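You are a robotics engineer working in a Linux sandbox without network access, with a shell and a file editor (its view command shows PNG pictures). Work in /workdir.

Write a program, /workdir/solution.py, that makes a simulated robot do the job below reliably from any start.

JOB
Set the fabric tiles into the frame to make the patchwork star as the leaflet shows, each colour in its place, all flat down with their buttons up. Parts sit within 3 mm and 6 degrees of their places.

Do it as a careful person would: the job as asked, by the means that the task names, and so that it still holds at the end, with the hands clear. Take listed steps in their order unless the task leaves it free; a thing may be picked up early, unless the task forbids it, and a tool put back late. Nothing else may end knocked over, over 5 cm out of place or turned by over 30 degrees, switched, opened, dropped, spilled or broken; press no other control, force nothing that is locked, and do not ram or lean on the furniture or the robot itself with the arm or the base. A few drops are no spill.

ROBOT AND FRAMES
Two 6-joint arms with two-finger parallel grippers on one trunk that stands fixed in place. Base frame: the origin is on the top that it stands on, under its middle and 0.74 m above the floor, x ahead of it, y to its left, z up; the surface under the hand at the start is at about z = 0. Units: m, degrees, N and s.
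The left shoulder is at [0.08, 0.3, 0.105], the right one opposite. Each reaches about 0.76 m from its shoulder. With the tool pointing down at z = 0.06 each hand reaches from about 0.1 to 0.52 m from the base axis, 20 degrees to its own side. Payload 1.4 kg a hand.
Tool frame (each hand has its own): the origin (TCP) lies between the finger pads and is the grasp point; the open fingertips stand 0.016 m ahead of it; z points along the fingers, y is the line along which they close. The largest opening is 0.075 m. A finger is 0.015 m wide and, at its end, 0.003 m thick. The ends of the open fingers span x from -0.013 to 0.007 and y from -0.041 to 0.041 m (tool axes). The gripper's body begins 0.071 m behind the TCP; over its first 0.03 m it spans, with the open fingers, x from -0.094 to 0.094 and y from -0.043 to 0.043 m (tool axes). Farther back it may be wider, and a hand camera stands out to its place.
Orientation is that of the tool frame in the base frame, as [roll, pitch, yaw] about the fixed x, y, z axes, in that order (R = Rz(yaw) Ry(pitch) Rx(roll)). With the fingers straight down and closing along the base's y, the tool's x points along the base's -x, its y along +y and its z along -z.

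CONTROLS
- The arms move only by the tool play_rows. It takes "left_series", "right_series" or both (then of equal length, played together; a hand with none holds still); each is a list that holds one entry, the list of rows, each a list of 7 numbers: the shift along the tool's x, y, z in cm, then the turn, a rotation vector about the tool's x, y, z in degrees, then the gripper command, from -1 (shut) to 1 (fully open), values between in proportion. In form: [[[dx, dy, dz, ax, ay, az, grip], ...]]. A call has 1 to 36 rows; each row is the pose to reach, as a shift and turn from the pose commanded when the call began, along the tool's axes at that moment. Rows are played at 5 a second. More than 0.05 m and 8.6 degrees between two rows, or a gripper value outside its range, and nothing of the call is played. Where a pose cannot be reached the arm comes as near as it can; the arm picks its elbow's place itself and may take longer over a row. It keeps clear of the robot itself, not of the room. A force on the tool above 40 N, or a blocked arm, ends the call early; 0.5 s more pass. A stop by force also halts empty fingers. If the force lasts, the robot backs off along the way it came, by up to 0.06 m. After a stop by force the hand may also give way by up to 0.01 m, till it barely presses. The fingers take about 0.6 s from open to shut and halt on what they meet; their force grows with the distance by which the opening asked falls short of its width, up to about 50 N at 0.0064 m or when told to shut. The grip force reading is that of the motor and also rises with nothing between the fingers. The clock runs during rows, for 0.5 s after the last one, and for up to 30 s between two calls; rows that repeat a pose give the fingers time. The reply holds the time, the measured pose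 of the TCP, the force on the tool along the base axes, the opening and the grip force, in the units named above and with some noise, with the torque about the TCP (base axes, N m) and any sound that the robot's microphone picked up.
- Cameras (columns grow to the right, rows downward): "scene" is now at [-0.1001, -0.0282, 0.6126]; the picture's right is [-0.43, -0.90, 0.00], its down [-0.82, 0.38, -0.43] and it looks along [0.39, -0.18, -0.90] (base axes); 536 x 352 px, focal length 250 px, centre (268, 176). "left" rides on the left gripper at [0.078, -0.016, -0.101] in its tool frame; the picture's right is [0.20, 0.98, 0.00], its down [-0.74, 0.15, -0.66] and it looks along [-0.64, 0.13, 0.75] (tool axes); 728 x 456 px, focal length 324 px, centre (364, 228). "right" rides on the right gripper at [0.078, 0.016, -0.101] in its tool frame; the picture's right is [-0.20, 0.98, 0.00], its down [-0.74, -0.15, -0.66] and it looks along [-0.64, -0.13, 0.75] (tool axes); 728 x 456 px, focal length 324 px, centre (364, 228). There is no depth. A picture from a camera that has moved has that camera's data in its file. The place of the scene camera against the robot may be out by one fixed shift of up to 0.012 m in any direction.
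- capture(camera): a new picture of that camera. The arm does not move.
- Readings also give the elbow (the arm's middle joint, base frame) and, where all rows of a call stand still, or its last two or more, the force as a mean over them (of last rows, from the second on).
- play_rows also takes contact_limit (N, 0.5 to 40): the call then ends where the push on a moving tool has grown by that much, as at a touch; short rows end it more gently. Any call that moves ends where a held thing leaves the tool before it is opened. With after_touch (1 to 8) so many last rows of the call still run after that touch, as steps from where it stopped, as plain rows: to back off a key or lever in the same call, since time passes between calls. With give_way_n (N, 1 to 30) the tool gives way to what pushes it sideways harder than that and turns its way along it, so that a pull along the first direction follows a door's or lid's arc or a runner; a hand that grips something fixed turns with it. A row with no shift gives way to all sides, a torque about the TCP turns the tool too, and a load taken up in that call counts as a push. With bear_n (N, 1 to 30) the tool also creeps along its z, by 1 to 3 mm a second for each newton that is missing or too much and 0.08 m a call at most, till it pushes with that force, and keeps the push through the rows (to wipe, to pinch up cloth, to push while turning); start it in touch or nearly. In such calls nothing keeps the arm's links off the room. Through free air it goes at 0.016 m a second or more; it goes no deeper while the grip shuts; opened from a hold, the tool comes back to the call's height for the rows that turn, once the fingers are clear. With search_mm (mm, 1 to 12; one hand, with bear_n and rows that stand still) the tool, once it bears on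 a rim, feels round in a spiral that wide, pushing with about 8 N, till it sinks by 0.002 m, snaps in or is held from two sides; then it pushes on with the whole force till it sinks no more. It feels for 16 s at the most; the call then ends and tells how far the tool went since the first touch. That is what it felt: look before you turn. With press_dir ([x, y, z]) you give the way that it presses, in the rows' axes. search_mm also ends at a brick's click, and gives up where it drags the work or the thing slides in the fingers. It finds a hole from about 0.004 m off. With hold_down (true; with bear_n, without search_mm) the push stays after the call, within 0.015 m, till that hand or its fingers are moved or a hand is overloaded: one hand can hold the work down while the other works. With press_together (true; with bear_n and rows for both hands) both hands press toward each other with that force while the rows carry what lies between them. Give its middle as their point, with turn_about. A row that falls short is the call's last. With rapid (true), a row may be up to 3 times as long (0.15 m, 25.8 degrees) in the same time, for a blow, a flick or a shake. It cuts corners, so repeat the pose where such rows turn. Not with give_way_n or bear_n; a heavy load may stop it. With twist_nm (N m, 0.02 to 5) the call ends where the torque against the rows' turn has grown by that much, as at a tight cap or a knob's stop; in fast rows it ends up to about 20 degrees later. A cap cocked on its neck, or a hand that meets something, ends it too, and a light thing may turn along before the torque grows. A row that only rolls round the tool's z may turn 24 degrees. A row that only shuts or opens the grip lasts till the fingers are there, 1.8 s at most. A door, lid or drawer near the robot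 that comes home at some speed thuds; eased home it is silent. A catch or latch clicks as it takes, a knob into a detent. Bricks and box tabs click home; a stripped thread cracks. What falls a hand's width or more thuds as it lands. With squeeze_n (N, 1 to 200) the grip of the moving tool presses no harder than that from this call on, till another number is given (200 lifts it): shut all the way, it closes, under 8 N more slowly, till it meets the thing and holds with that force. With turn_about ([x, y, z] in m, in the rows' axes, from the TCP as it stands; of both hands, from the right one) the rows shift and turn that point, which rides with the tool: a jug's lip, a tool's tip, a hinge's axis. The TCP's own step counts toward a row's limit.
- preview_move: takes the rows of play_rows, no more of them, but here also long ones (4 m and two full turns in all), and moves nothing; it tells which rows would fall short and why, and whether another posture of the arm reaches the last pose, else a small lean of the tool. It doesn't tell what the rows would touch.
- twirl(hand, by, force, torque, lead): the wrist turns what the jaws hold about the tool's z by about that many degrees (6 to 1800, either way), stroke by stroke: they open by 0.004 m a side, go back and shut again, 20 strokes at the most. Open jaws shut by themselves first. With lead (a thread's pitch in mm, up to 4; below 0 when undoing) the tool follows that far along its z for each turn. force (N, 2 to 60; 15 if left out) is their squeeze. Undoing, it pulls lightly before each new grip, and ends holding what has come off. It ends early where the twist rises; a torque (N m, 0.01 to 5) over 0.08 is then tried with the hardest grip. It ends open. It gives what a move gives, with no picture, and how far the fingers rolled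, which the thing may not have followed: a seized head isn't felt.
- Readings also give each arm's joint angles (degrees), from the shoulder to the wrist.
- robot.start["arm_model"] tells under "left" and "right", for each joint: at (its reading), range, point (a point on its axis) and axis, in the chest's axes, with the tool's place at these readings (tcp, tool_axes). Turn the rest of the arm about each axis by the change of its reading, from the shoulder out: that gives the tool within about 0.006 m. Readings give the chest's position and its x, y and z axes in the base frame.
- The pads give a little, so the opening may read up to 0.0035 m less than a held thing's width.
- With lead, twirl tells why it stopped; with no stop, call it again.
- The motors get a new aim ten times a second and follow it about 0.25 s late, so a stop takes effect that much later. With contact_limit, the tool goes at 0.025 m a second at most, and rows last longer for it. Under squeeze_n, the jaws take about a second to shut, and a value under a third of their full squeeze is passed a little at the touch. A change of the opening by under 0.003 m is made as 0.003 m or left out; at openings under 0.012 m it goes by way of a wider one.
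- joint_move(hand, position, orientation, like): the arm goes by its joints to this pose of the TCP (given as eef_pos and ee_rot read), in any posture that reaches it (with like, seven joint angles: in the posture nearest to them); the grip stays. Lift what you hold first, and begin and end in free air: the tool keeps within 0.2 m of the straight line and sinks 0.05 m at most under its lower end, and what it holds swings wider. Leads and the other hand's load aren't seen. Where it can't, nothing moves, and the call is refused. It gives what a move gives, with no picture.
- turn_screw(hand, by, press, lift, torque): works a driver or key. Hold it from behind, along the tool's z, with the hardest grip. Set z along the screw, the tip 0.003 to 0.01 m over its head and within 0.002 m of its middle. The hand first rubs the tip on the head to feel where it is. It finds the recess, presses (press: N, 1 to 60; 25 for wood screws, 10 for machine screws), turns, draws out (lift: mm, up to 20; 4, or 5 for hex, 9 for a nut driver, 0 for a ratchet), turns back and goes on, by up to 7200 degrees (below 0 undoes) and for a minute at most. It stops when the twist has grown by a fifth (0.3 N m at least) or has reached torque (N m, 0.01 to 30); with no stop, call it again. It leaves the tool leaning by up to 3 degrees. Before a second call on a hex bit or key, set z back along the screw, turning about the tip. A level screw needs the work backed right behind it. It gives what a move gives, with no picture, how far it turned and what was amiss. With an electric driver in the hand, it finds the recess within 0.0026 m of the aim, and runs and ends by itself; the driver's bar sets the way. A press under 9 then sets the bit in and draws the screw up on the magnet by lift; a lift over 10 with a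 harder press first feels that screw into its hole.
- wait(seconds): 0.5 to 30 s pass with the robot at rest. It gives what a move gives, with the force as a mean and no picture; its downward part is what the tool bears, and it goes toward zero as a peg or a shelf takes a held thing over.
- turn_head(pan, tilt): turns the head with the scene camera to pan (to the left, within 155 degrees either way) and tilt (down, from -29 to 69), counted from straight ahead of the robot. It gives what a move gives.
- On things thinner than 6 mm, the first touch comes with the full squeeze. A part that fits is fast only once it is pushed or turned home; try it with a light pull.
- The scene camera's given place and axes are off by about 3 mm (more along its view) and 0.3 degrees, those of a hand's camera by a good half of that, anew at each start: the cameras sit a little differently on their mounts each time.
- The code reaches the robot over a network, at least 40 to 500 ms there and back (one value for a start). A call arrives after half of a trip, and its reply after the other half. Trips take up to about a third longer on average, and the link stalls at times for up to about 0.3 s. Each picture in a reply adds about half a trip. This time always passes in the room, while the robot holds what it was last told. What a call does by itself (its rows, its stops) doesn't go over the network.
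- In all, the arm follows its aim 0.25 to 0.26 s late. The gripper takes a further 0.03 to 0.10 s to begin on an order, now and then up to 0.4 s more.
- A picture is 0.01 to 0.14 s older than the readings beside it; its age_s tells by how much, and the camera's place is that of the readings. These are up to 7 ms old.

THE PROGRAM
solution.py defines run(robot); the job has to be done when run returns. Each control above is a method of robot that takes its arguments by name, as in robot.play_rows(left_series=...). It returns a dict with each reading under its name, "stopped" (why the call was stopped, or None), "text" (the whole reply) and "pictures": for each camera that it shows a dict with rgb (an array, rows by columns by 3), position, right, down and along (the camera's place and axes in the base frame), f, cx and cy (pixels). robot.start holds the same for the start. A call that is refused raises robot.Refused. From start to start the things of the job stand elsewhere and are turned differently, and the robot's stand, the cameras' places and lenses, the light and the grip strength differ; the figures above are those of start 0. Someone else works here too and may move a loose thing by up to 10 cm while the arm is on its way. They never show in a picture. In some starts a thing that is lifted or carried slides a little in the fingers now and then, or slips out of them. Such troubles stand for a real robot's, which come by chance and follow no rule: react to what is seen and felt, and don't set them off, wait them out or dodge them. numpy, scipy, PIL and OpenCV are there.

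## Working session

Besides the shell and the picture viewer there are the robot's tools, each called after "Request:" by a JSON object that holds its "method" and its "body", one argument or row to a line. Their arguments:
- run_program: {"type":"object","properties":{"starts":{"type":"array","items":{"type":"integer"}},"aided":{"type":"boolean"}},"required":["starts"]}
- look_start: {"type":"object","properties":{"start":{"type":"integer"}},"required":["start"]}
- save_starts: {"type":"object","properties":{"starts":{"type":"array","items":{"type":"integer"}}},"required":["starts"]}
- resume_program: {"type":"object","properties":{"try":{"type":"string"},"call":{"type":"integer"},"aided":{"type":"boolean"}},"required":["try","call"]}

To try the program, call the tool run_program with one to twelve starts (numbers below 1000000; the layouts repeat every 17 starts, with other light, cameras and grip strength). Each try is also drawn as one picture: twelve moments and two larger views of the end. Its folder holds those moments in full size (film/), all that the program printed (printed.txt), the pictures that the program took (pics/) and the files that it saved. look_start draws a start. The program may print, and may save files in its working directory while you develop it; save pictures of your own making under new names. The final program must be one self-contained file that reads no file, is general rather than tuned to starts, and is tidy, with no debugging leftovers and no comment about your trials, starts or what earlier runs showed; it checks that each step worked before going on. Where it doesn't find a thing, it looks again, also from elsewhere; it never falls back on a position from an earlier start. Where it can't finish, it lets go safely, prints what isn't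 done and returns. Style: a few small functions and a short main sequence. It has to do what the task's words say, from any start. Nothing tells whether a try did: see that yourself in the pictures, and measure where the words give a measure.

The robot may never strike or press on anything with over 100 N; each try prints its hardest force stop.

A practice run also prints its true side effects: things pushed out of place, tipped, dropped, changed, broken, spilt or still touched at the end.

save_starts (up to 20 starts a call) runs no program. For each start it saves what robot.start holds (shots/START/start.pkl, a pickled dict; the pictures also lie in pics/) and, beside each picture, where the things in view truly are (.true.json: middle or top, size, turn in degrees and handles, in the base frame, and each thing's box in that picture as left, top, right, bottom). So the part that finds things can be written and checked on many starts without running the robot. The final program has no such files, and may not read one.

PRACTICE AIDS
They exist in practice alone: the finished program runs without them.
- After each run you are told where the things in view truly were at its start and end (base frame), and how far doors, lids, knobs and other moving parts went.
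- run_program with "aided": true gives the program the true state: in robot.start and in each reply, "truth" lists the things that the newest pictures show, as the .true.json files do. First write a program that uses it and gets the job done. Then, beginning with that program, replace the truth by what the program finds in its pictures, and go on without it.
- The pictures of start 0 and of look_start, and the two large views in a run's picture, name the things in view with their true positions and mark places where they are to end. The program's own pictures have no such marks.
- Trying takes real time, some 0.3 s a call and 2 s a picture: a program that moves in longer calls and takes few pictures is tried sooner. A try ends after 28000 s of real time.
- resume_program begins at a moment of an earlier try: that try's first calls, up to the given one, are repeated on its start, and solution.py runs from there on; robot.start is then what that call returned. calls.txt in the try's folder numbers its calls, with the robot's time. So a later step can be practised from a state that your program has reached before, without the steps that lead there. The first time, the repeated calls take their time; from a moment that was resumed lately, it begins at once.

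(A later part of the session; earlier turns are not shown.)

```bash
cd /workdir && cat build.sh && wc -l src/*.py dev/spy.py && cat src/a_geom.py src/b_view.py
```

```text
cd /workdir && cat src/*.py "$@" dev/spy.py > solution.py
  131 src/a_geom.py
   93 src/b_view.py
  317 src/c_tile.py
  143 src/cc_frame.py
  253 src/d_arm.py
  472 src/e_job.py
   51 dev/spy.py
 1460 total
"""Sets the fabric tiles into the frame to make the patchwork star of the leaflet."""
from contextlib import suppress
from copy import copy
from functools import cached_property, partial
from itertools import chain

import cv2
import numpy as np
from numpy.linalg import inv, norm
from scipy.spatial.transform import Rotation

DEG = np.pi / 180
UP = np.array([0.0, 0.0, 1.0])


# ---------------------------------------------------------------- poses

def rot(axis, angle):
    i, j = {"x": (1, 2), "y": (2, 0), "z": (0, 1)}[axis]
    R = np.zeros(np.shape(angle) + (3, 3))
    R[..., i, i] = R[..., j, j] = np.cos(angle)
    R[..., i, j], R[..., j, i], R[..., 3 - i - j, 3 - i - j] = -np.sin(angle), np.sin(angle), 1
    return R


def pose(R=np.eye(3), p=(0, 0, 0)):
    T = np.zeros((R[..., 0] + p).shape[:-1] + (4, 4))
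    T[..., :3, :3], T[..., :3, 3], T[..., 3, 3] = R, p, 1
    return T


def apply(T, points):
    """The points as one pose, or each of many, carries them."""
    return np.asarray(points) @ T[..., :3, :3].swapaxes(-1, -2) + (T[:3, 3] if T.ndim == 2 else T[..., None, :3, 3])


def shifted(T, by):
    return pose(T[..., :3, :3], T[..., :3, 3] + by)


def from_twist(v):
    return pose(Rotation.from_rotvec(v[..., 3:]).as_matrix(), v[..., :3])


def twist(T):
    """The shift and the rotation vector of a pose."""
    return np.r_[T[:3, 3], Rotation.from_matrix(T[:3, :3]).as_rotvec()]


def unit(v):
    return v / (norm(v, axis=-1, keepdims=True) + 1e-12)


def tilt(T):
    return np.arccos(np.clip(T[..., 2, 2], -1, 1))


def jacobian(function, x, steps):
    """The pose function(x) and how it changes, in its own axes, along each of the steps."""
    T = function(x)
    changes = inv(T) @ np.array([function(x + 1e-6 * step) for step in steps])
    return T, changes[:, [0, 1, 2, 2, 0, 1], [3, 3, 3, 1, 2, 0]].T / 1e-6


# ---------------------------------------------------------------- the arms' geometry
# Joints: azimuth, shoulder, elbow, wrist pitch, wrist yaw, roll. side is 1 (left) or -1 (right).

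FINGERS_DOWN = np.diag([-1.0, 1.0, -1.0])
WRIST_TO_TCP = np.array([0.044, 0.0, 0.1663])
JOINT_RANGE = np.array([[-145, -85, -68, -176, -86, -117], [145, 115, 84.5, -2.5, 86, 117]]) * DEG
JOINT_MARGIN = np.array([3, 3, 3, 2.5, 3, 7]) * DEG


def arm_foot(side):
    return np.array([0.06, 0.3 * side, 0.0])


def arm_chain(side, q):
    """The places of foot, shoulder, elbow, forearm's end and wrist."""
    s, c = np.sin(np.cumsum(q[1:4])), np.cos(np.cumsum(q[1:4]))
    out = np.cumsum([0, 0.02, 0.264 * s[0], 0.245 * c[1] + 0.06 * s[1], -0.074 * s[2]])
    up = np.cumsum([0, 0.105, 0.264 * c[0], 0.06 * c[1] - 0.245 * s[1], -0.074 * c[2]])
    return arm_foot(side) + np.array([out * np.cos(q[0]), out * np.sin(q[0]), up]).T


def forward(side, q):
    R = rot("z", q[0]) @ rot("y", q[1] + q[2] + q[3]) @ rot("x", q[4]) @ rot("z", q[5]) @ FINGERS_DOWN
    return pose(R, arm_chain(side, q)[-1] + R @ WRIST_TO_TCP)


def inverse(side, T):
    """The joint angles for one tool pose or many, whether in range or not."""
    x, y, z = np.moveaxis(T[..., :3, 3] - T[..., :3, :3] @ WRIST_TO_TCP - arm_foot(side), -1, 0)
    M = rot("z", -np.arctan2(y, x)) @ T[..., :3, :3] @ FINGERS_DOWN
    pitch = np.arctan2(M[..., 0, 2], M[..., 2, 2])
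    out, up = np.hypot(x, y) - 0.02 + 0.074 * np.sin(pitch), z - 0.105 + 0.074 * np.cos(pitch)
    a, b = 0.264, np.hypot(0.245, 0.06)
    d = np.clip(np.hypot(out, up), 0.02, a + b - 1e-6)
    shoulder = np.arctan2(out, up) - np.arccos((a * a + d * d - b * b) / (2 * a * d))
    elbow = np.pi - np.arccos((a * a + b * b - d * d) / (2 * a * b)) - np.arctan2(0.245, 0.06)
    return np.stack([np.arctan2(y, x), shoulder, elbow, pitch - shoulder - elbow,
                     np.arcsin(np.clip(-M[..., 1, 2], -1, 1)), np.arctan2(M[..., 1, 0], M[..., 1, 1])], -1)


def in_range(q):
    return ((q > JOINT_RANGE[0] + JOINT_MARGIN) & (q < JOINT_RANGE[1] - JOINT_MARGIN)).all(-1)


def read_joints(name, side, reply):
    """The joint angles that best agree with both the joints' and the tool's readings."""
    a = reply[name + "_joint angles"]
    q = np.array([-side * a[0], a[1], a[3] - 90, a[4] - 90, side * (a[5] - 90), side * a[6]]) * DEG
    turn = Rotation.from_euler("xyz", reply[name + "_ee_rot"], degrees=True).as_matrix()
    T, J = jacobian(lambda x: forward(side, x), q, np.eye(6))
    weights = np.array([4.0, 4.0, 4.0, 0.7, 0.7, 0.7]) ** 2
    miss = twist(inv(T) @ pose(turn, reply[name + "_eef_pos"]))
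    return q + np.linalg.solve(J.T * weights @ J + np.eye(6), J.T * weights @ miss)


FINGER = np.array([[0.005, 0, 0.016], [-0.003, 0, 0.016], [0.005, 0.003, 0.016], [-0.003, 0.003, 0.016],
                   [0.003, 0.009, -0.004], [-0.016, 0, 0.0], [-0.043, 0, -0.025], [-0.07, 0, -0.05],
                   [-0.065, 0.03, -0.066], [0.0, 0, -0.055], [0.0, 0.023, -0.055], [-0.03, 0.026, -0.071],
                   [-0.03, 0, -0.071]])
PALM = np.array([[x, y, z] for x in (-0.09, -0.022) for y in (-0.046, 0.046) for z in (-0.1, -0.064)])


def gripper_solids(tool, gap):
    finger = FINGER + [0, gap / 2, 0]
    return [apply(tool, part) for part in (finger, finger * [1, -1, 1], PALM)]


# ---------------------------------------------------------------- pictures

class View:
    """A picture, the pose of its camera, and which of its pixels the robot doesn't hide."""

    def __init__(self, picture, camera):
        self.rgb = picture["rgb"].astype(np.float32)
        self.camera, self.focal = camera, picture["f"]
        self.centre = np.array([picture["cx"], picture["cy"]]) - 0.5
        self.clear = np.zeros(self.rgb.shape[:2], np.float32)
        self.clear[3:-3, 3:-3] = 1

    def without(self, solids, margin):
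        """The view with these solids, and so many pixels round them, left out."""
        view = copy(self)
        view.clear = self.clear.copy()
        for solid in solids:
            if apply(inv(self.camera), solid)[:, 2].max() > 0.02:
                hull = cv2.convexHull(np.clip(self.project(solid), -9000, 9000).round().astype(np.int32))
                cv2.fillConvexPoly(view.clear, hull, 0)
                cv2.polylines(view.clear, [hull], True, 0, 2 * margin + 1)
        return view

    def project(self, points):
        local = apply(inv(self.camera), points)
        return local[..., :2] / np.maximum(local[..., 2:], 0.005) * self.focal + self.centre

    def on_plane(self, pixels, height):
        xy = (np.asarray(pixels) - self.centre) / self.focal
        rays = np.concatenate([xy, np.ones_like(xy[..., :1])], -1) @ self.camera[:3, :3].T
        return self.camera[:3, 3] + rays * (height - self.camera[2, 3]) / np.minimum(rays[..., 2:], -0.01)

    def scale(self, points):
        """Pixels per metre at the points."""
        return self.focal / np.maximum(apply(inv(self.camera), points)[..., 2], 0.005)

    @cached_property
    def brightness(self):
        return cv2.GaussianBlur(self.rgb @ np.float32([0.5, 0.4, 0.1]), (0, 0), 0.7)

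    @cached_property
    def colours(self):
        return colour_maps(self)


def camera_pose(picture):
    axes = np.c_[picture["right"], picture["down"], picture["along"]]
    return pose(Rotation.from_matrix(axes).as_matrix(), picture["position"])


def sample(image, pixels):
    """The image's values at an array of pixels of shape (rows, columns, 2)."""
    return cv2.remap(image, pixels.astype(np.float32), None, cv2.INTER_LINEAR)


def peaks(response, offsets):
    """Where each row of the response is highest, between samples, and how high."""
    rows, j = np.arange(len(response)), response[:, 1:-1].argmax(1) + 1
    before, top, after = response[rows, j - 1], response[rows, j], response[rows, j + 1]
    part = np.clip(0.5 * (after - before) / np.maximum(2 * top - before - after, 1e-6), -1, 1)
    return offsets[j] + part * (offsets[1] - offsets[0]), top * (top >= np.maximum(before, after))


def fit_edges(view, measure, start, prior, spread, reaches):
    """Fits a pose to the edges that measure(pose, reach) finds, held to a prior pose.

    Gives the pose, the information that the edges hold on it, and which of them fit."""
    T, stiffness = start, inv(spread)
    for reach in reaches:
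        points, normals, found, weights = measure(T, reach)
        if len(points) < 8:
            return T, np.zeros((6, 6)), np.zeros(1, bool)
        for _ in range(3):
            misses = [((view.project(apply(T @ from_twist(step), points)) - found) * normals).sum(1)
                      for step in np.vstack([np.zeros(6), 1e-6 * np.eye(6)])]
            miss, slopes = misses[0], (np.array(misses[1:]) - misses[0]) / 1e-6
            trusted = slopes * weights / (1 + (miss / (0.3 * reach)) ** 2)
            information = trusted @ slopes.T
            pull = trusted @ miss + stiffness @ twist(inv(prior) @ T)
            T = T @ from_twist(-np.linalg.solve(information + stiffness, pull))
    return T, information, (abs(miss) < 1.3) & (weights > 0)


def search(score, trials, spread, rounds=12):
    """Breeds the vector with the best score(vectors, step) from first trials, in ever smaller steps."""
    random = np.random.default_rng(0)
    for step in 0.78 ** np.arange(rounds):
        best = trials[np.argsort(-score(trials, step))[:int(8 + 40 * step)]]
        changes = random.multivariate_normal(0 * trials[0], spread, 240, check_valid="ignore")
        trials = np.vstack([best, random.choice(best, len(changes)) + step * changes])
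    return best[0]
```

```bash
cd /workdir && cat src/c_tile.py
```

```text
# ---------------------------------------------------------------- colours
# A hue is (log red/blue, log green^2/(red*blue)), evened out for brightness: shadows hardly change it.
# Each surface has the two ends of its range of hues, and how far it strays from that range.

HUES = {"red": (0.48, -0.22, 1.1, -0.8, 0.08), "teal": (-0.4, 0.5, -0.9, 1.0, 0.13),
        "yellow": (1.15, 0.62, 1.8, 1.1, 0.10), "cream": (0.26, 0.075, 0.32, 0.09, 0.04),
        "blue": (-0.2, -0.07, -0.67, -0.16, 0.065), "wood": (0.52, 0.14, 0.82, 0.14, 0.05),
        "board": (0.02, 0.004, 0.1, 0.014, 0.04), "floor": (0.29, -0.025, 0.42, -0.025, 0.035)}


def hue_of(rgb):
    red, green, blue = np.moveaxis(np.log(rgb + 3), -1, 0)
    red = np.where(rgb[..., 0] > 248, np.maximum(red, 1.6 * green - 0.6 * blue), red)
    hue = np.stack([red - blue, 2 * green - red - blue], -1) * (0.65 + np.maximum(rgb[..., 1:2], 80) / 430)
    hue[..., 0] -= np.interp(rgb[..., 1], [45, 100, 140, 190], [0.11, 0.04, 0.035, 0])
    return hue


def hue_miss(hue, name):
    """The way from a surface's range of hues to each hue."""
    a, b = np.reshape(np.float32(HUES[name][:4]), (2, 2))
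    return hue - a - np.clip((hue - a) @ (b - a) / ((b - a) @ (b - a)), 0, 1)[..., None] * (b - a)


def colour_cast(view):
    """How far the hues of the boards, the table and the frame's floor lie from their usual ones."""
    pixels = np.mgrid[0:view.rgb.shape[1]:5, 0:view.rgb.shape[0]:5].T
    spots, rgb = view.on_plane(pixels, 0), view.rgb[::5, ::5]
    useful = (view.clear[::5, ::5] > 0) & (abs(spots[..., 0] - 0.26) < 0.26) & (rgb.min(-1) > 35) & (rgb.max(-1) < 245)
    misses = (hue_of(rgb[useful])[:, None] - [[0.07, 0.01], [0.58, 0.14], [0.34, -0.02]]).reshape(-1, 2)
    cast = np.zeros(2)
    for width in (0.1, 0.1, 0.07, 0.07, 0.05, 0.05):
        weights = np.exp(-0.5 * ((misses - cast) ** 2).sum(1) / width ** 2)
        cast = weights @ misses / (weights.sum() + 10)
    return cast.astype(np.float32)


def colour_maps(view):
    """For each surface, how likely each pixel shows it."""
    rgb = cv2.GaussianBlur(view.rgb, (0, 0), 0.8)
    hue, grain = hue_of(rgb) - colour_cast(view), 1.5 / (rgb.min(-1) + 3)
    odds = {name: (1 + (hue_miss(hue, name) ** 2).sum(-1) / (6 * (stray ** 2 + grain ** 2))) ** -4
            for name, (*_, stray) in HUES.items()}
    total = sum(odds.values()) + 1e-4
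    return {name: value / total for name, value in odds.items()}


# ---------------------------------------------------------------- tiles
# A tile's origin lies on its underside, under the button.

CELL = 0.046
FRAME_HALF = 0.105
FRAME_FLOOR = 0.010
THICKNESS = 0.012
HEIGHT = 0.024
INRADIUS = 1 - 0.5 ** 0.5


class Prism:
    """A convex prism whose sides face the given ways (degrees), all at one distance from its axis."""

    def __init__(self, ways, distance, heights, roundings):
        sides = np.array([rot("z", way * DEG)[:, 0] for way in ways])
        before = np.roll(sides, 1, 0)
        ring = distance * (sides + before) / (1 + (sides * before).sum(1, keepdims=True))
        low, high = ring + heights[0] * UP, ring + heights[1] * UP
        self.corners = np.vstack([low, high])
        self.planes = np.c_[np.vstack([sides, UP, -UP]), [distance] * len(sides) + [heights[1], -heights[0]]]
        faces, edges = [high, low[::-1]], []
        for k, side in enumerate(before):
            faces.append(np.array([low[k - 1], low[k], high[k], high[k - 1]]))
            edges += [(low[k - 1], low[k], side, -UP, roundings[0]), (high[k - 1], high[k], UP, side, roundings[1]),
                      (low[k] + 0.002 * UP, high[k] - 0.003 * UP, side, sides[k], 0)]
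        self.edges = np.array([np.r_[point, one, other, rounding] for a, b, one, other, rounding in edges
                               for point in midpoints(a, b, 0.004)])
        self.patches = np.vstack([patches(face, 0.002 + distance / 9) for face in faces])

    def hides(self, points, eye):
        """Which points it hides from the eye, or nearly so."""
        ahead = points[:, None] + unit(eye - points)[:, None] * np.arange(0.003, 0.05, 0.0015)[:, None]
        return (ahead @ self.planes[:, :3].T < self.planes[:, 3] + 0.0012).all(2).any(1)


def midpoints(a, b, spacing):
    count = max(round(norm(b - a) / spacing), 1)
    return a + (b - a) * (np.arange(count)[:, None] + 0.5) / count


def patches(face, spacing):
    """Small patches that cover a face: their middles, and their normals times their areas."""
    middle, rows = face.mean(0), []
    for a, b in zip(face - middle, np.roll(face, -1, 0) - middle):
        count = int(norm(np.cross(a, b)) / 2 / spacing ** 2) + 2
        k = np.arange(count)[:, None] + 0.5
        points = middle + np.sqrt(k / count) * (a + (b - a) * (0.618 * k % 1))
        rows += [np.r_[point, np.cross(a, b) / 2 / count] for point in points]
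    return rows


BUTTON = Prism(np.arange(0, 360, 18), 0.007, (0.014, HEIGHT), (0.001, 0.0015))


class Shape(Prism):
    """The padded body of a tile, 2 mm smaller all round than its cell."""

    def __init__(self, ways, cells):
        super().__init__(ways, cells * CELL - 0.002, (0, THICKNESS), (0.002, 0.003))
        self.turns = pose(rot("z", np.array(ways if len(ways) == 4 else [0]) * DEG))
        self.hull = np.vstack([self.corners, BUTTON.corners[20::4]])
        self.radius = norm(self.corners[:, :2], axis=1).max()
        self.middle = self.corners.mean(0)
        self.plateau = self.corners[len(ways):] - 0.001 * UP
        self.tipped = np.array([rot("y", angle * DEG) @ rot("z", -way * DEG) for way in ways for angle in (88, 112, 155)])
        self.edges = self.edges[norm(self.edges[:, :2], axis=1) < self.radius - 0.004]


SQUARE, TRIANGLE = (0, 90, 180, 270), (45, 180, 270)
SHAPES = {"red": Shape(SQUARE, 1), "teal": Shape(TRIANGLE, INRADIUS), "yellow": Shape(TRIANGLE, INRADIUS),
          "cream": Shape(TRIANGLE, INRADIUS * 2 ** 0.5), "blue": Shape(SQUARE, 0.5)}


def star_pattern():
    """Each colour's places in the frame, in the order of the leaflet's steps."""
    near, far = 1 - INRADIUS, 1 + INRADIUS
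    first = {"red": (0, 0, 0), "teal": (far, near, -90), "yellow": (far, -near, 0),
             "cream": (1 + 2 * INRADIUS, 0, -45), "blue": (1.5, 1.5, 0)}
    return {colour: [quarter @ pose(rot("z", turn * DEG), (x * CELL, y * CELL, FRAME_FLOOR))
                     for quarter in SHAPES["red"].turns[:4 if x else 1]]
            for colour, (x, y, turn) in first.items()}


PLACES = star_pattern()


# ---------------------------------------------------------------- seeing a tile

def visible_edges(view, T, prism, other):
    """Points on a prism's edges, their outward normals in the picture, whether each is a crease
    rather than part of the outline, and how far upward the face inside of it looks."""
    corner, one, two, rounding = np.split(prism.edges, [3, 6, 9], 1)
    eye, up = apply(inv(T), view.camera[:3, 3]), T[2, :3]
    sight = unit(eye - corner)
    facing = np.array([(one * sight).sum(1), (two * sight).sum(1)])
    crease = (facing.min(0) > 0.25) & (abs((one - two) @ up) > 0.5) & (rounding[:, 0] > 0)
    outline = (facing.min(0) < 0) & (facing.max(0) >= 0)
    first = np.where(crease, one @ up > two @ up, facing[0] > facing[1])[:, None]
    inner, outer = np.where(first, one, two), np.where(first, two, one)
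    along = unit(np.cross(inner, outer))
    bulge = unit(np.where(crease[:, None], 0.25 * inner + outer, np.cross(along, sight)))
    points = corner + rounding * (bulge - one - two)
    pixels = view.project(apply(T, points))
    step = unit(view.project(apply(T, points + 1e-3 * along)) - pixels)
    seen = (crease | outline) & (abs((along * sight).sum(1)) < 0.85) & ~other.hides(points, eye)
    seen &= sample(view.clear, pixels[None])[0] > 0.99
    return points[seen], np.c_[-step[:, 1], step[:, 0]][seen], crease[seen], (inner @ up)[seen]


def colour_step(strips, by_shade):
    """For strips of colours that run outward, how far each sample is like the inside."""
    inside, outside = strips[:, 1:5].mean(1), strips[:, -5:-1].mean(1)
    step, shade = inside - outside, unit(inside + outside)
    step = np.where(by_shade[:, None], shade, step - 0.85 * shade * (step * shade).sum(1, keepdims=True))
    return (strips * unit(step)[:, None]).sum(2)


def tile_edges(view, colour, T, reach):
    parts = visible_edges(view, T, SHAPES[colour], BUTTON), visible_edges(view, T, BUTTON, SHAPES[colour])
    points, normals, crease, upward = map(np.concatenate, zip(*parts))
    if not len(points):
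        return points, normals, normals, crease
    pixels, on_button = view.project(apply(T, points)), np.arange(len(points)) >= len(parts[0][0])
    offsets = np.arange(-reach - 1.5, reach + 1.6, 0.5)
    at = pixels[:, None] + normals[:, None] * offsets[:, None]
    aside = normals[:, None, ::-1] * [1, -1] * np.where(on_button, 0.8, 1.6)[:, None, None]

    def strips(image):
        return np.mean([sample(image, at + k * aside) for k in range(-2, 3)], 0)

    inside = np.where(on_button[:, None], strips(view.colours["wood"]), strips(view.colours[colour]))
    if reach > 3:
        shift, strength = peaks(inside[:, :-6] - inside[:, 6:], offsets[3:-3])
        weights = (strength > 0.25) * np.where(upward > 0.4, 1, 0.15) * ~crease
    else:
        likeness = colour_step(strips(view.rgb), crease)
        shift, strength = peaks(likeness[:, :-4] - likeness[:, 4:], offsets[2:-2])
        weights = (strength > 3) * np.where(upward > 0.4, inside[:, :4].mean(1) > 0.3, 0.4) * np.where(crease, 0.3, 1)
    global _E; _E = crease, upward, on_button, shift, strength
    return points, normals, pixels + normals * shift[:, None], weights


def tile_evidence(view, colour):
    """A function that tells, for many poses, how many pixels a tile there would explain."""
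    own, other, odd = (cv2.GaussianBlur(image * view.clear, (0, 0), 1.5) for image in
                       (view.colours[colour], 1 - view.colours[colour], view.colours[colour] + (1 - view.colours["wood"]) / 2))
    middles, areas = np.split(SHAPES[colour].patches.astype(np.float32), 2, 1)
    middles = np.vstack([middles, np.float32([0, 0, 0.019])])
    ring = rot("z", np.arange(8) * np.pi / 4)[:, 0, :2] * 0.005

    def evidence(poses):
        local = (inv(view.camera) @ poses).astype(np.float32)
        points, normals = apply(local, middles), areas @ local[:, :3, :3].swapaxes(1, 2)
        scale = view.focal / np.maximum(points[..., 2:], 0.02)
        pixels = points[..., :2] * scale + view.centre.astype(np.float32)
        body, button = pixels[:, :-1], pixels[:, -1:]
        in_front = np.clip(1 - 3 * (unit(points[:, -1]) * local[:, :3, 2]).sum(1), 0, 1)
        hidden = in_front[:, None] * np.clip(2.5 - norm((body - button) / scale[:, -1:], axis=2) / 0.004, 0, 1)
        sizes = np.maximum(-np.einsum("npi,npi->np", points[:, :-1], normals), 0) * scale[:, :-1, 0] ** 3 / view.focal
        lit = np.clip(poses[:, 2, :3] @ unit(areas).T, 0.15, 0.8)
        total = (sizes * (1 - hidden) * (sample(own, body) - lit * sample(other, body))).sum(1)
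        amiss = sample(odd, button + ring * scale[:, -1:]).mean(1)
        return total - in_front * amiss * np.pi * (0.008 * scale[:, -1, 0]) ** 2

    return evidence


def spread_of(across, height, lean, turn):
    return np.diag([across, across, height, lean * DEG, lean * DEG, turn * DEG]) ** 2


class Tile:
    """A tile fitted to a view near a prior pose: its pose, how uncertain that is, and how well it fits."""

    def __init__(self, view, colour, prior, spread):
        sight = np.r_[unit(apply(inv(prior), view.camera[:3, 3])), 0, 0, 0]
        across, evidence = np.eye(6) - 0.9 * np.outer(sight, sight), tile_evidence(view, colour)
        loose = across @ inv(inv(spread) + inv(spread_of(0.004, 0.004, 3, 6))) @ across

        def score(twists, step):
            return evidence(prior @ from_twist(twists)) - 8 * (twists @ inv(loose) * twists).sum(1)

        start = prior @ from_twist(search(score, np.zeros((1, 6)), loose, 7))
        nearer = start @ pose(p=0.002 * unit(sight[:3] * [1, 1, 0]))
        trials = [fit_edges(view, partial(tile_edges, view, colour), T, prior, spread, reaches)
                  for T, reaches in ((start, (8, 5, 3, 3)), (start, (3, 3, 3)), (nearer, (3, 3, 3)))]
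        self.pose, information, fits = max(trials, key=lambda trial: trial[2].mean())
        self.colour, self.shape, self.spread = colour, SHAPES[colour], inv(0.3 * information + inv(spread))
        face = self.shape.patches[:, 5].clip(0).sum() * view.scale(self.pose[:3, 3]) ** 2
        self.share, self.cover = fits.mean(), evidence(self.pose[None])[0] / face
        self.support = (fits.sum() - 0.5 * (~fits).sum()) * max(self.cover, 0)
        self.seen = self.cover > 0.1 or self.share > 0.6 and self.cover > -0.1
        self.level, self.tipped = tilt(self.pose) < 5 * DEG, tilt(self.pose) > 55 * DEG

    @property
    def resting(self):
        """The pose, without a tilt that is too small to be believed."""
        T = self.pose
        return pose(rot("z", np.arctan2(T[1, 0], T[0, 0])), T[:3, 3] + THICKNESS * (T[:3, 2] - UP)) if self.level else T

    def lies_at(self, place):
        corners = self.shape.hull
        return norm(apply(inv(place) @ self.pose @ self.shape.turns, corners) - corners, axis=2).max(1).min() < 0.005

    def refit(self, view):
        return Tile(view, self.colour, self.pose, self.spread + spread_of(0.0012, 0.0008, 0.5, 0.5))


FLAT = np.eye(3)[None]
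SLOPING = rot("y", 22 * DEG) @ rot("z", np.arange(8) * 45 * DEG)


def find_tile(views, colour, point, ground, rests):
    """The tile near a point that best explains the views, if it rests in about one of the given ways."""
    shape, found = SHAPES[colour], []
    turns = (rot("z", np.arange(0, 360, 12) * DEG)[:, None] @ rests).reshape(-1, 3, 3)
    places = point - turns @ shape.middle
    places[:, 2] = ground - (turns[:, 2] @ shape.hull.T).min(1)
    poses, evidences = pose(turns, places), [tile_evidence(view, colour) for view in views]
    for step in (0.009, 0.005, 0.003, 0.0015):
        trials = shifted(poses[:, None], step * np.mgrid[-1:2, -1:2, 0:1].reshape(3, -1).T)
        scores = sum(evidence(trials.reshape(-1, 4, 4)) for evidence in evidences).reshape(len(poses), -1)
        poses = trials[np.arange(len(poses)), scores.argmax(1)][np.argsort(-scores.max(1))[:15 + len(poses) // 2]]
    while len(poses) and len(found) < 2 + len(rests):
        tiles = [Tile(views[0], colour, poses[0], spread_of(0.005, 0.005, 3 if rests is FLAT else 9, 9))]
        for view in views[1:]:
            tiles.append(tiles[-1].refit(view))
        tiles[-1].support, tiles[-1].share = np.mean([(tile.support, tile.share) for tile in tiles], 0)
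        found.append(tiles[-1])
        alike = np.einsum("nij,kij->nk", poses[:, :3, :3], (poses[0] @ shape.turns)[:, :3, :3]).max(1)
        poses = poses[alike < 1 + 2 * np.cos(25 * DEG)]
    return max(found, key=lambda tile: tile.support)


# ---------------------------------------------------------------- seeing the table

GRID_STEP = 0.003
GRID = np.moveaxis(np.mgrid[-0.03:0.62:GRID_STEP, -0.8:0.8:GRID_STEP, 0.017:0.018], 0, -1)[:, :, 0]


def from_above(view, *names):
    """How likely each point of the table's grid is seen to show one of these surfaces."""
    return sample(sum(view.colours[name] for name in names) * view.clear, view.project(GRID))


def tile_spots(view, colour):
    """The places where a tile of this colour seems to lie, each with how much it does so."""
    size, seen = SHAPES[colour].planes[0, 3] / GRID_STEP, from_above(view, colour)
    if colour == "cream":
        seen *= np.clip((sample(view.brightness, view.project(GRID)) - 60) / 30, 0, 1)
    blobs = cv2.GaussianBlur(seen, (0, 0), 0.6 * size) - cv2.GaussianBlur(seen, (0, 0), 2.5 * size)
    tops = (blobs > 0.25) & (blobs == cv2.dilate(blobs, np.ones((2 * int(size) + 3,) * 2)))
    return list(zip(blobs[tops], GRID[tops]))


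def spot_frame(view):
    """The frame's x, y and turn, from its wooden rim round the dark floor; None if it isn't in view."""
    inside, wood = from_above(view, "floor", *SHAPES), from_above(view, "wood")
    square = np.moveaxis(np.mgrid[-50:51, -50:51], 0, -1) * GRID_STEP
    found = []
    for yaw in np.arange(-45, 45, 2) * DEG:
        reach = abs(square @ rot("z", yaw)[:2, :2]).max(-1)
        bands = (reach > 0.07) & (reach < 0.09), (reach > 0.092) & (reach < FRAME_HALF)
        match = np.prod([cv2.filter2D(image, -1, band / band.sum()) for image, band in zip((inside, wood), bands)], 0)
        found.append((match.max(), *GRID.reshape(-1, 3)[match.argmax(), :2], yaw))
    global _M; _M = max(found)[0]
    return max(found)[1:] if max(found)[0] > 0.3 else None
```

```bash
cd /workdir && cat src/cc_frame.py
```

```text
# ---------------------------------------------------------------- seeing the frame

RIB_TOP, RIM_TOP = 0.0152, 0.0172
RIB, RIM_INSIDE, RIM_OUTSIDE = range(3)


def frame_lines():
    """Points along the ribs' crests and the rim's edges, the way across each, and its kind."""
    lines = [((CELL, -0.085, RIB_TOP), (CELL, 0.085, RIB_TOP), RIB, 40),
             ((CELL + 0.008, 0.008, RIB_TOP), (CELL + 0.037, 0.037, RIB_TOP), RIB, 10),
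             ((CELL + 0.037, -0.037, RIB_TOP), (CELL + 0.008, -0.008, RIB_TOP), RIB, 10),
             ((0.09075, -0.085, RIM_TOP), (0.09075, 0.085, RIM_TOP), RIM_INSIDE, 30),
             ((FRAME_HALF, -0.1, RIM_TOP), (FRAME_HALF, 0.1, RIM_TOP), RIM_OUTSIDE, 30)]
    rows = [np.r_[R @ point, R @ unit(np.cross(np.subtract(b, a), UP)), kind]
            for R in (rot("z", k * np.pi / 2) for k in range(4))
            for a, b, kind, count in lines for point in np.linspace(a, b, count)]
    rows = np.array(rows)
    return rows[:, :3], rows[:, 3:6], rows[:, 6]


FRAME_POINTS, FRAME_ACROSS, FRAME_KINDS = frame_lines()


def frame_edges(view, T, reach):
    points, across = apply(T, FRAME_POINTS), FRAME_ACROSS @ T[:3, :3].T
    pixels = view.project(points)
    along = unit(view.project(points + 1e-3 * np.cross(across, T[:3, 2])) - pixels)
    normals = np.c_[along[:, 1], -along[:, 0]]
    offsets = np.arange(-reach, reach + 0.1, 0.5)

    def slope(aside):
        at = pixels[:, None] + normals[:, None] * (offsets + aside[:, None])[..., None]
        return sample(view.brightness, at + normals[:, None] / 2) - sample(view.brightness, at - normals[:, None] / 2)

    half_rib = 0.0014 * view.scale(points) * (FRAME_KINDS == RIB)
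    rise, fall = slope(-half_rib), -slope(half_rib)
    ridge = np.where(np.minimum(rise, fall) > 0, 2 * rise * fall / (abs(rise + fall) + 1e-6), 0)
    shift, strength = peaks(np.where((FRAME_KINDS == RIB)[:, None], ridge, rise), offsets)
    faces_away = ((view.camera[:3, 3] - points) * across).sum(1) < -0.003
    seen = (sample(view.clear, pixels[None])[0] > 0.99) & (faces_away | (FRAME_KINDS != RIM_OUTSIDE))
    found = pixels + normals * shift[:, None]
    return FRAME_POINTS[seen], normals[seen], found[seen], 1.0 * (strength[seen] > 2.5)


def seated_edges(view, T, reach, colour, place):
    """The edges of a tile that lies in the frame, as far as they stand above its ribs."""
    points, normals, found, weights = tile_edges(view, colour, T @ place, reach)
    above = points[:, 2] > THICKNESS - 0.0015
    return apply(place, points[above]), normals[above], found[above], 0.1 * weights[above]


def search_frame(view, seated, prior, spread):
    """The frame's rough pose, from its ribs and the colours of the tiles in it."""
    ridges = cv2.morphologyEx(np.log(view.brightness + 10), cv2.MORPH_TOPHAT, np.ones((13, 13)))
    layers = [(np.clip(ridges, 0, 0.6), FRAME_POINTS[FRAME_KINDS == RIB][::2])]
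    for colour in dict(seated):
        top = SHAPES[colour].patches[SHAPES[colour].patches[:, 5] > 0, :3][::3]
        layers.append((0.3 * view.colours[colour], np.vstack([apply(T, top) for its, T in seated if its == colour])))

    def score(twists, step):
        blur, poses, total = 1.5 + 4.5 * step, prior @ from_twist(twists), 0
        for image, points in layers:
            image = cv2.GaussianBlur(image * view.clear, (0, 0), blur) - cv2.blur(image * view.clear, (int(10 * blur),) * 2)
            total = total + sample(image, view.project(apply(poses, points))).sum(1)
        return total

    trials = np.random.default_rng(1).multivariate_normal(np.zeros(6), spread, 5000, check_valid="ignore")
    return prior @ from_twist(search(score, trials, 0.5 ** 2 * spread))


def fit_frame(view, seated, prior, spread):
    """The frame's pose in a view. seated lists the colours and places of the tiles in it."""
    start = search_frame(view, seated, prior, spread) if np.trace(spread[:3, :3]) > 0.003 ** 2 else prior
    bare = view.without([apply(start @ place, SHAPES[colour].plateau) for colour, place in seated], 1)

    def edges(T, reach):
        parts = [frame_edges(bare, T, reach)] + [seated_edges(view, T, reach, *tile) for tile in seated]
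        return map(np.concatenate, zip(*parts))

    return fit_edges(view, edges, start, prior, spread, (8, 5, 3, 2))


# ---------------------------------------------------------------- calibration

class Calibration:
    """A Kalman filter on each arm's errors (joint zeros, sag, camera mount) and the frame's place."""

    ARM_SPREAD = np.r_[[2.5 * DEG] * 6, 0.3 * DEG, 0.4 * DEG, 0.007, 0.007, [0.0013] * 3, [0.15 * DEG] * 3]
    SAG = np.array([0.25 * DEG, 0.5 * DEG, -0.02, -0.015])
    BACKLASH = np.array([0.18, 0.06, 0.0, 0.06, 0.09, 0.05]) * DEG
    PLAY = np.diag([0.0005] * 3 + [0.15 * DEG] * 3) ** 2
    PART = {1: slice(3, 19), -1: slice(19, 35)}

    def __init__(self):
        self.state = np.zeros(35)
        self.spread = np.diag(np.r_[np.ones(3), self.ARM_SPREAD, self.ARM_SPREAD] ** 2)

    def guess_frame(self, x, y, yaw):
        self.state[:3] = x, y, yaw + np.pi / 2 * round((self.state[2] - yaw) / (np.pi / 2))
        self.spread[:3], self.spread[:, :3] = 0, 0
        self.spread[:3, :3] = np.diag([0.01, 0.01, 2.5 * DEG]) ** 2

    def frame(self, state=None):
        x, y, yaw = (self.state if state is None else state)[:3]
        return pose(rot("z", yaw), (x, y, 0))

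    def joint_errors(self, side, q, state=None):
        own = (self.state if state is None else state)[self.PART[side]]
        angles = q.copy()
        angles[..., 1:4] = np.cumsum(q[..., 1:4], -1) + [0, np.pi / 2, 0]
        return own[:6] + np.r_[0, self.SAG + own[6:10], 0] * np.sin(angles)

    def tool(self, arm, state=None):
        slack = self.BACKLASH * np.clip((arm.aim - arm.q) / (0.2 * DEG), -1, 1)
        return forward(arm.side, arm.q + self.joint_errors(arm.side, arm.q, state) - slack)

    def camera(self, arm, state=None):
        own = (self.state if state is None else state)[self.PART[arm.side]]
        return self.tool(arm, state) @ arm.mount @ from_twist(own[10:])

    def frame_from(self, arm, state):
        return jacobian(lambda x: inv(self.camera(arm, x)) @ self.frame(x), state, np.eye(len(state)))

    def update(self, arm, view, seated):
        """Learns from the frame in a hand's view. Gives the frame's pose in the camera's axes, or None."""
        drift = np.r_[0.0002, 0.0002, 0.1 * DEG, 0.02 * self.ARM_SPREAD, 0.02 * self.ARM_SPREAD]
        P = self.spread + np.diag(drift ** 2)
        expected, J = self.frame_from(arm, self.state)
        T, information, fits = fit_frame(view, seated, view.camera @ expected, J @ P @ J.T + self.PLAY)
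        debug("frame %.2f of %d" % (fits.mean(), len(fits)), mm(inv(view.camera @ expected) @ T))
        if fits.mean() < 0.45:
            return None
        seen, state = inv(view.camera) @ T, self.state
        noise = inv(information + np.eye(6)) + self.PLAY
        for _ in range(3):
            expected, J = self.frame_from(arm, state)
            gain = P @ J.T @ inv(J @ P @ J.T + noise)
            state = self.state + gain @ (twist(inv(expected) @ seen) + J @ (state - self.state))
        P = P - gain @ J @ P
        self.state, self.spread = state, (P + P.T) / 2
        return seen
```

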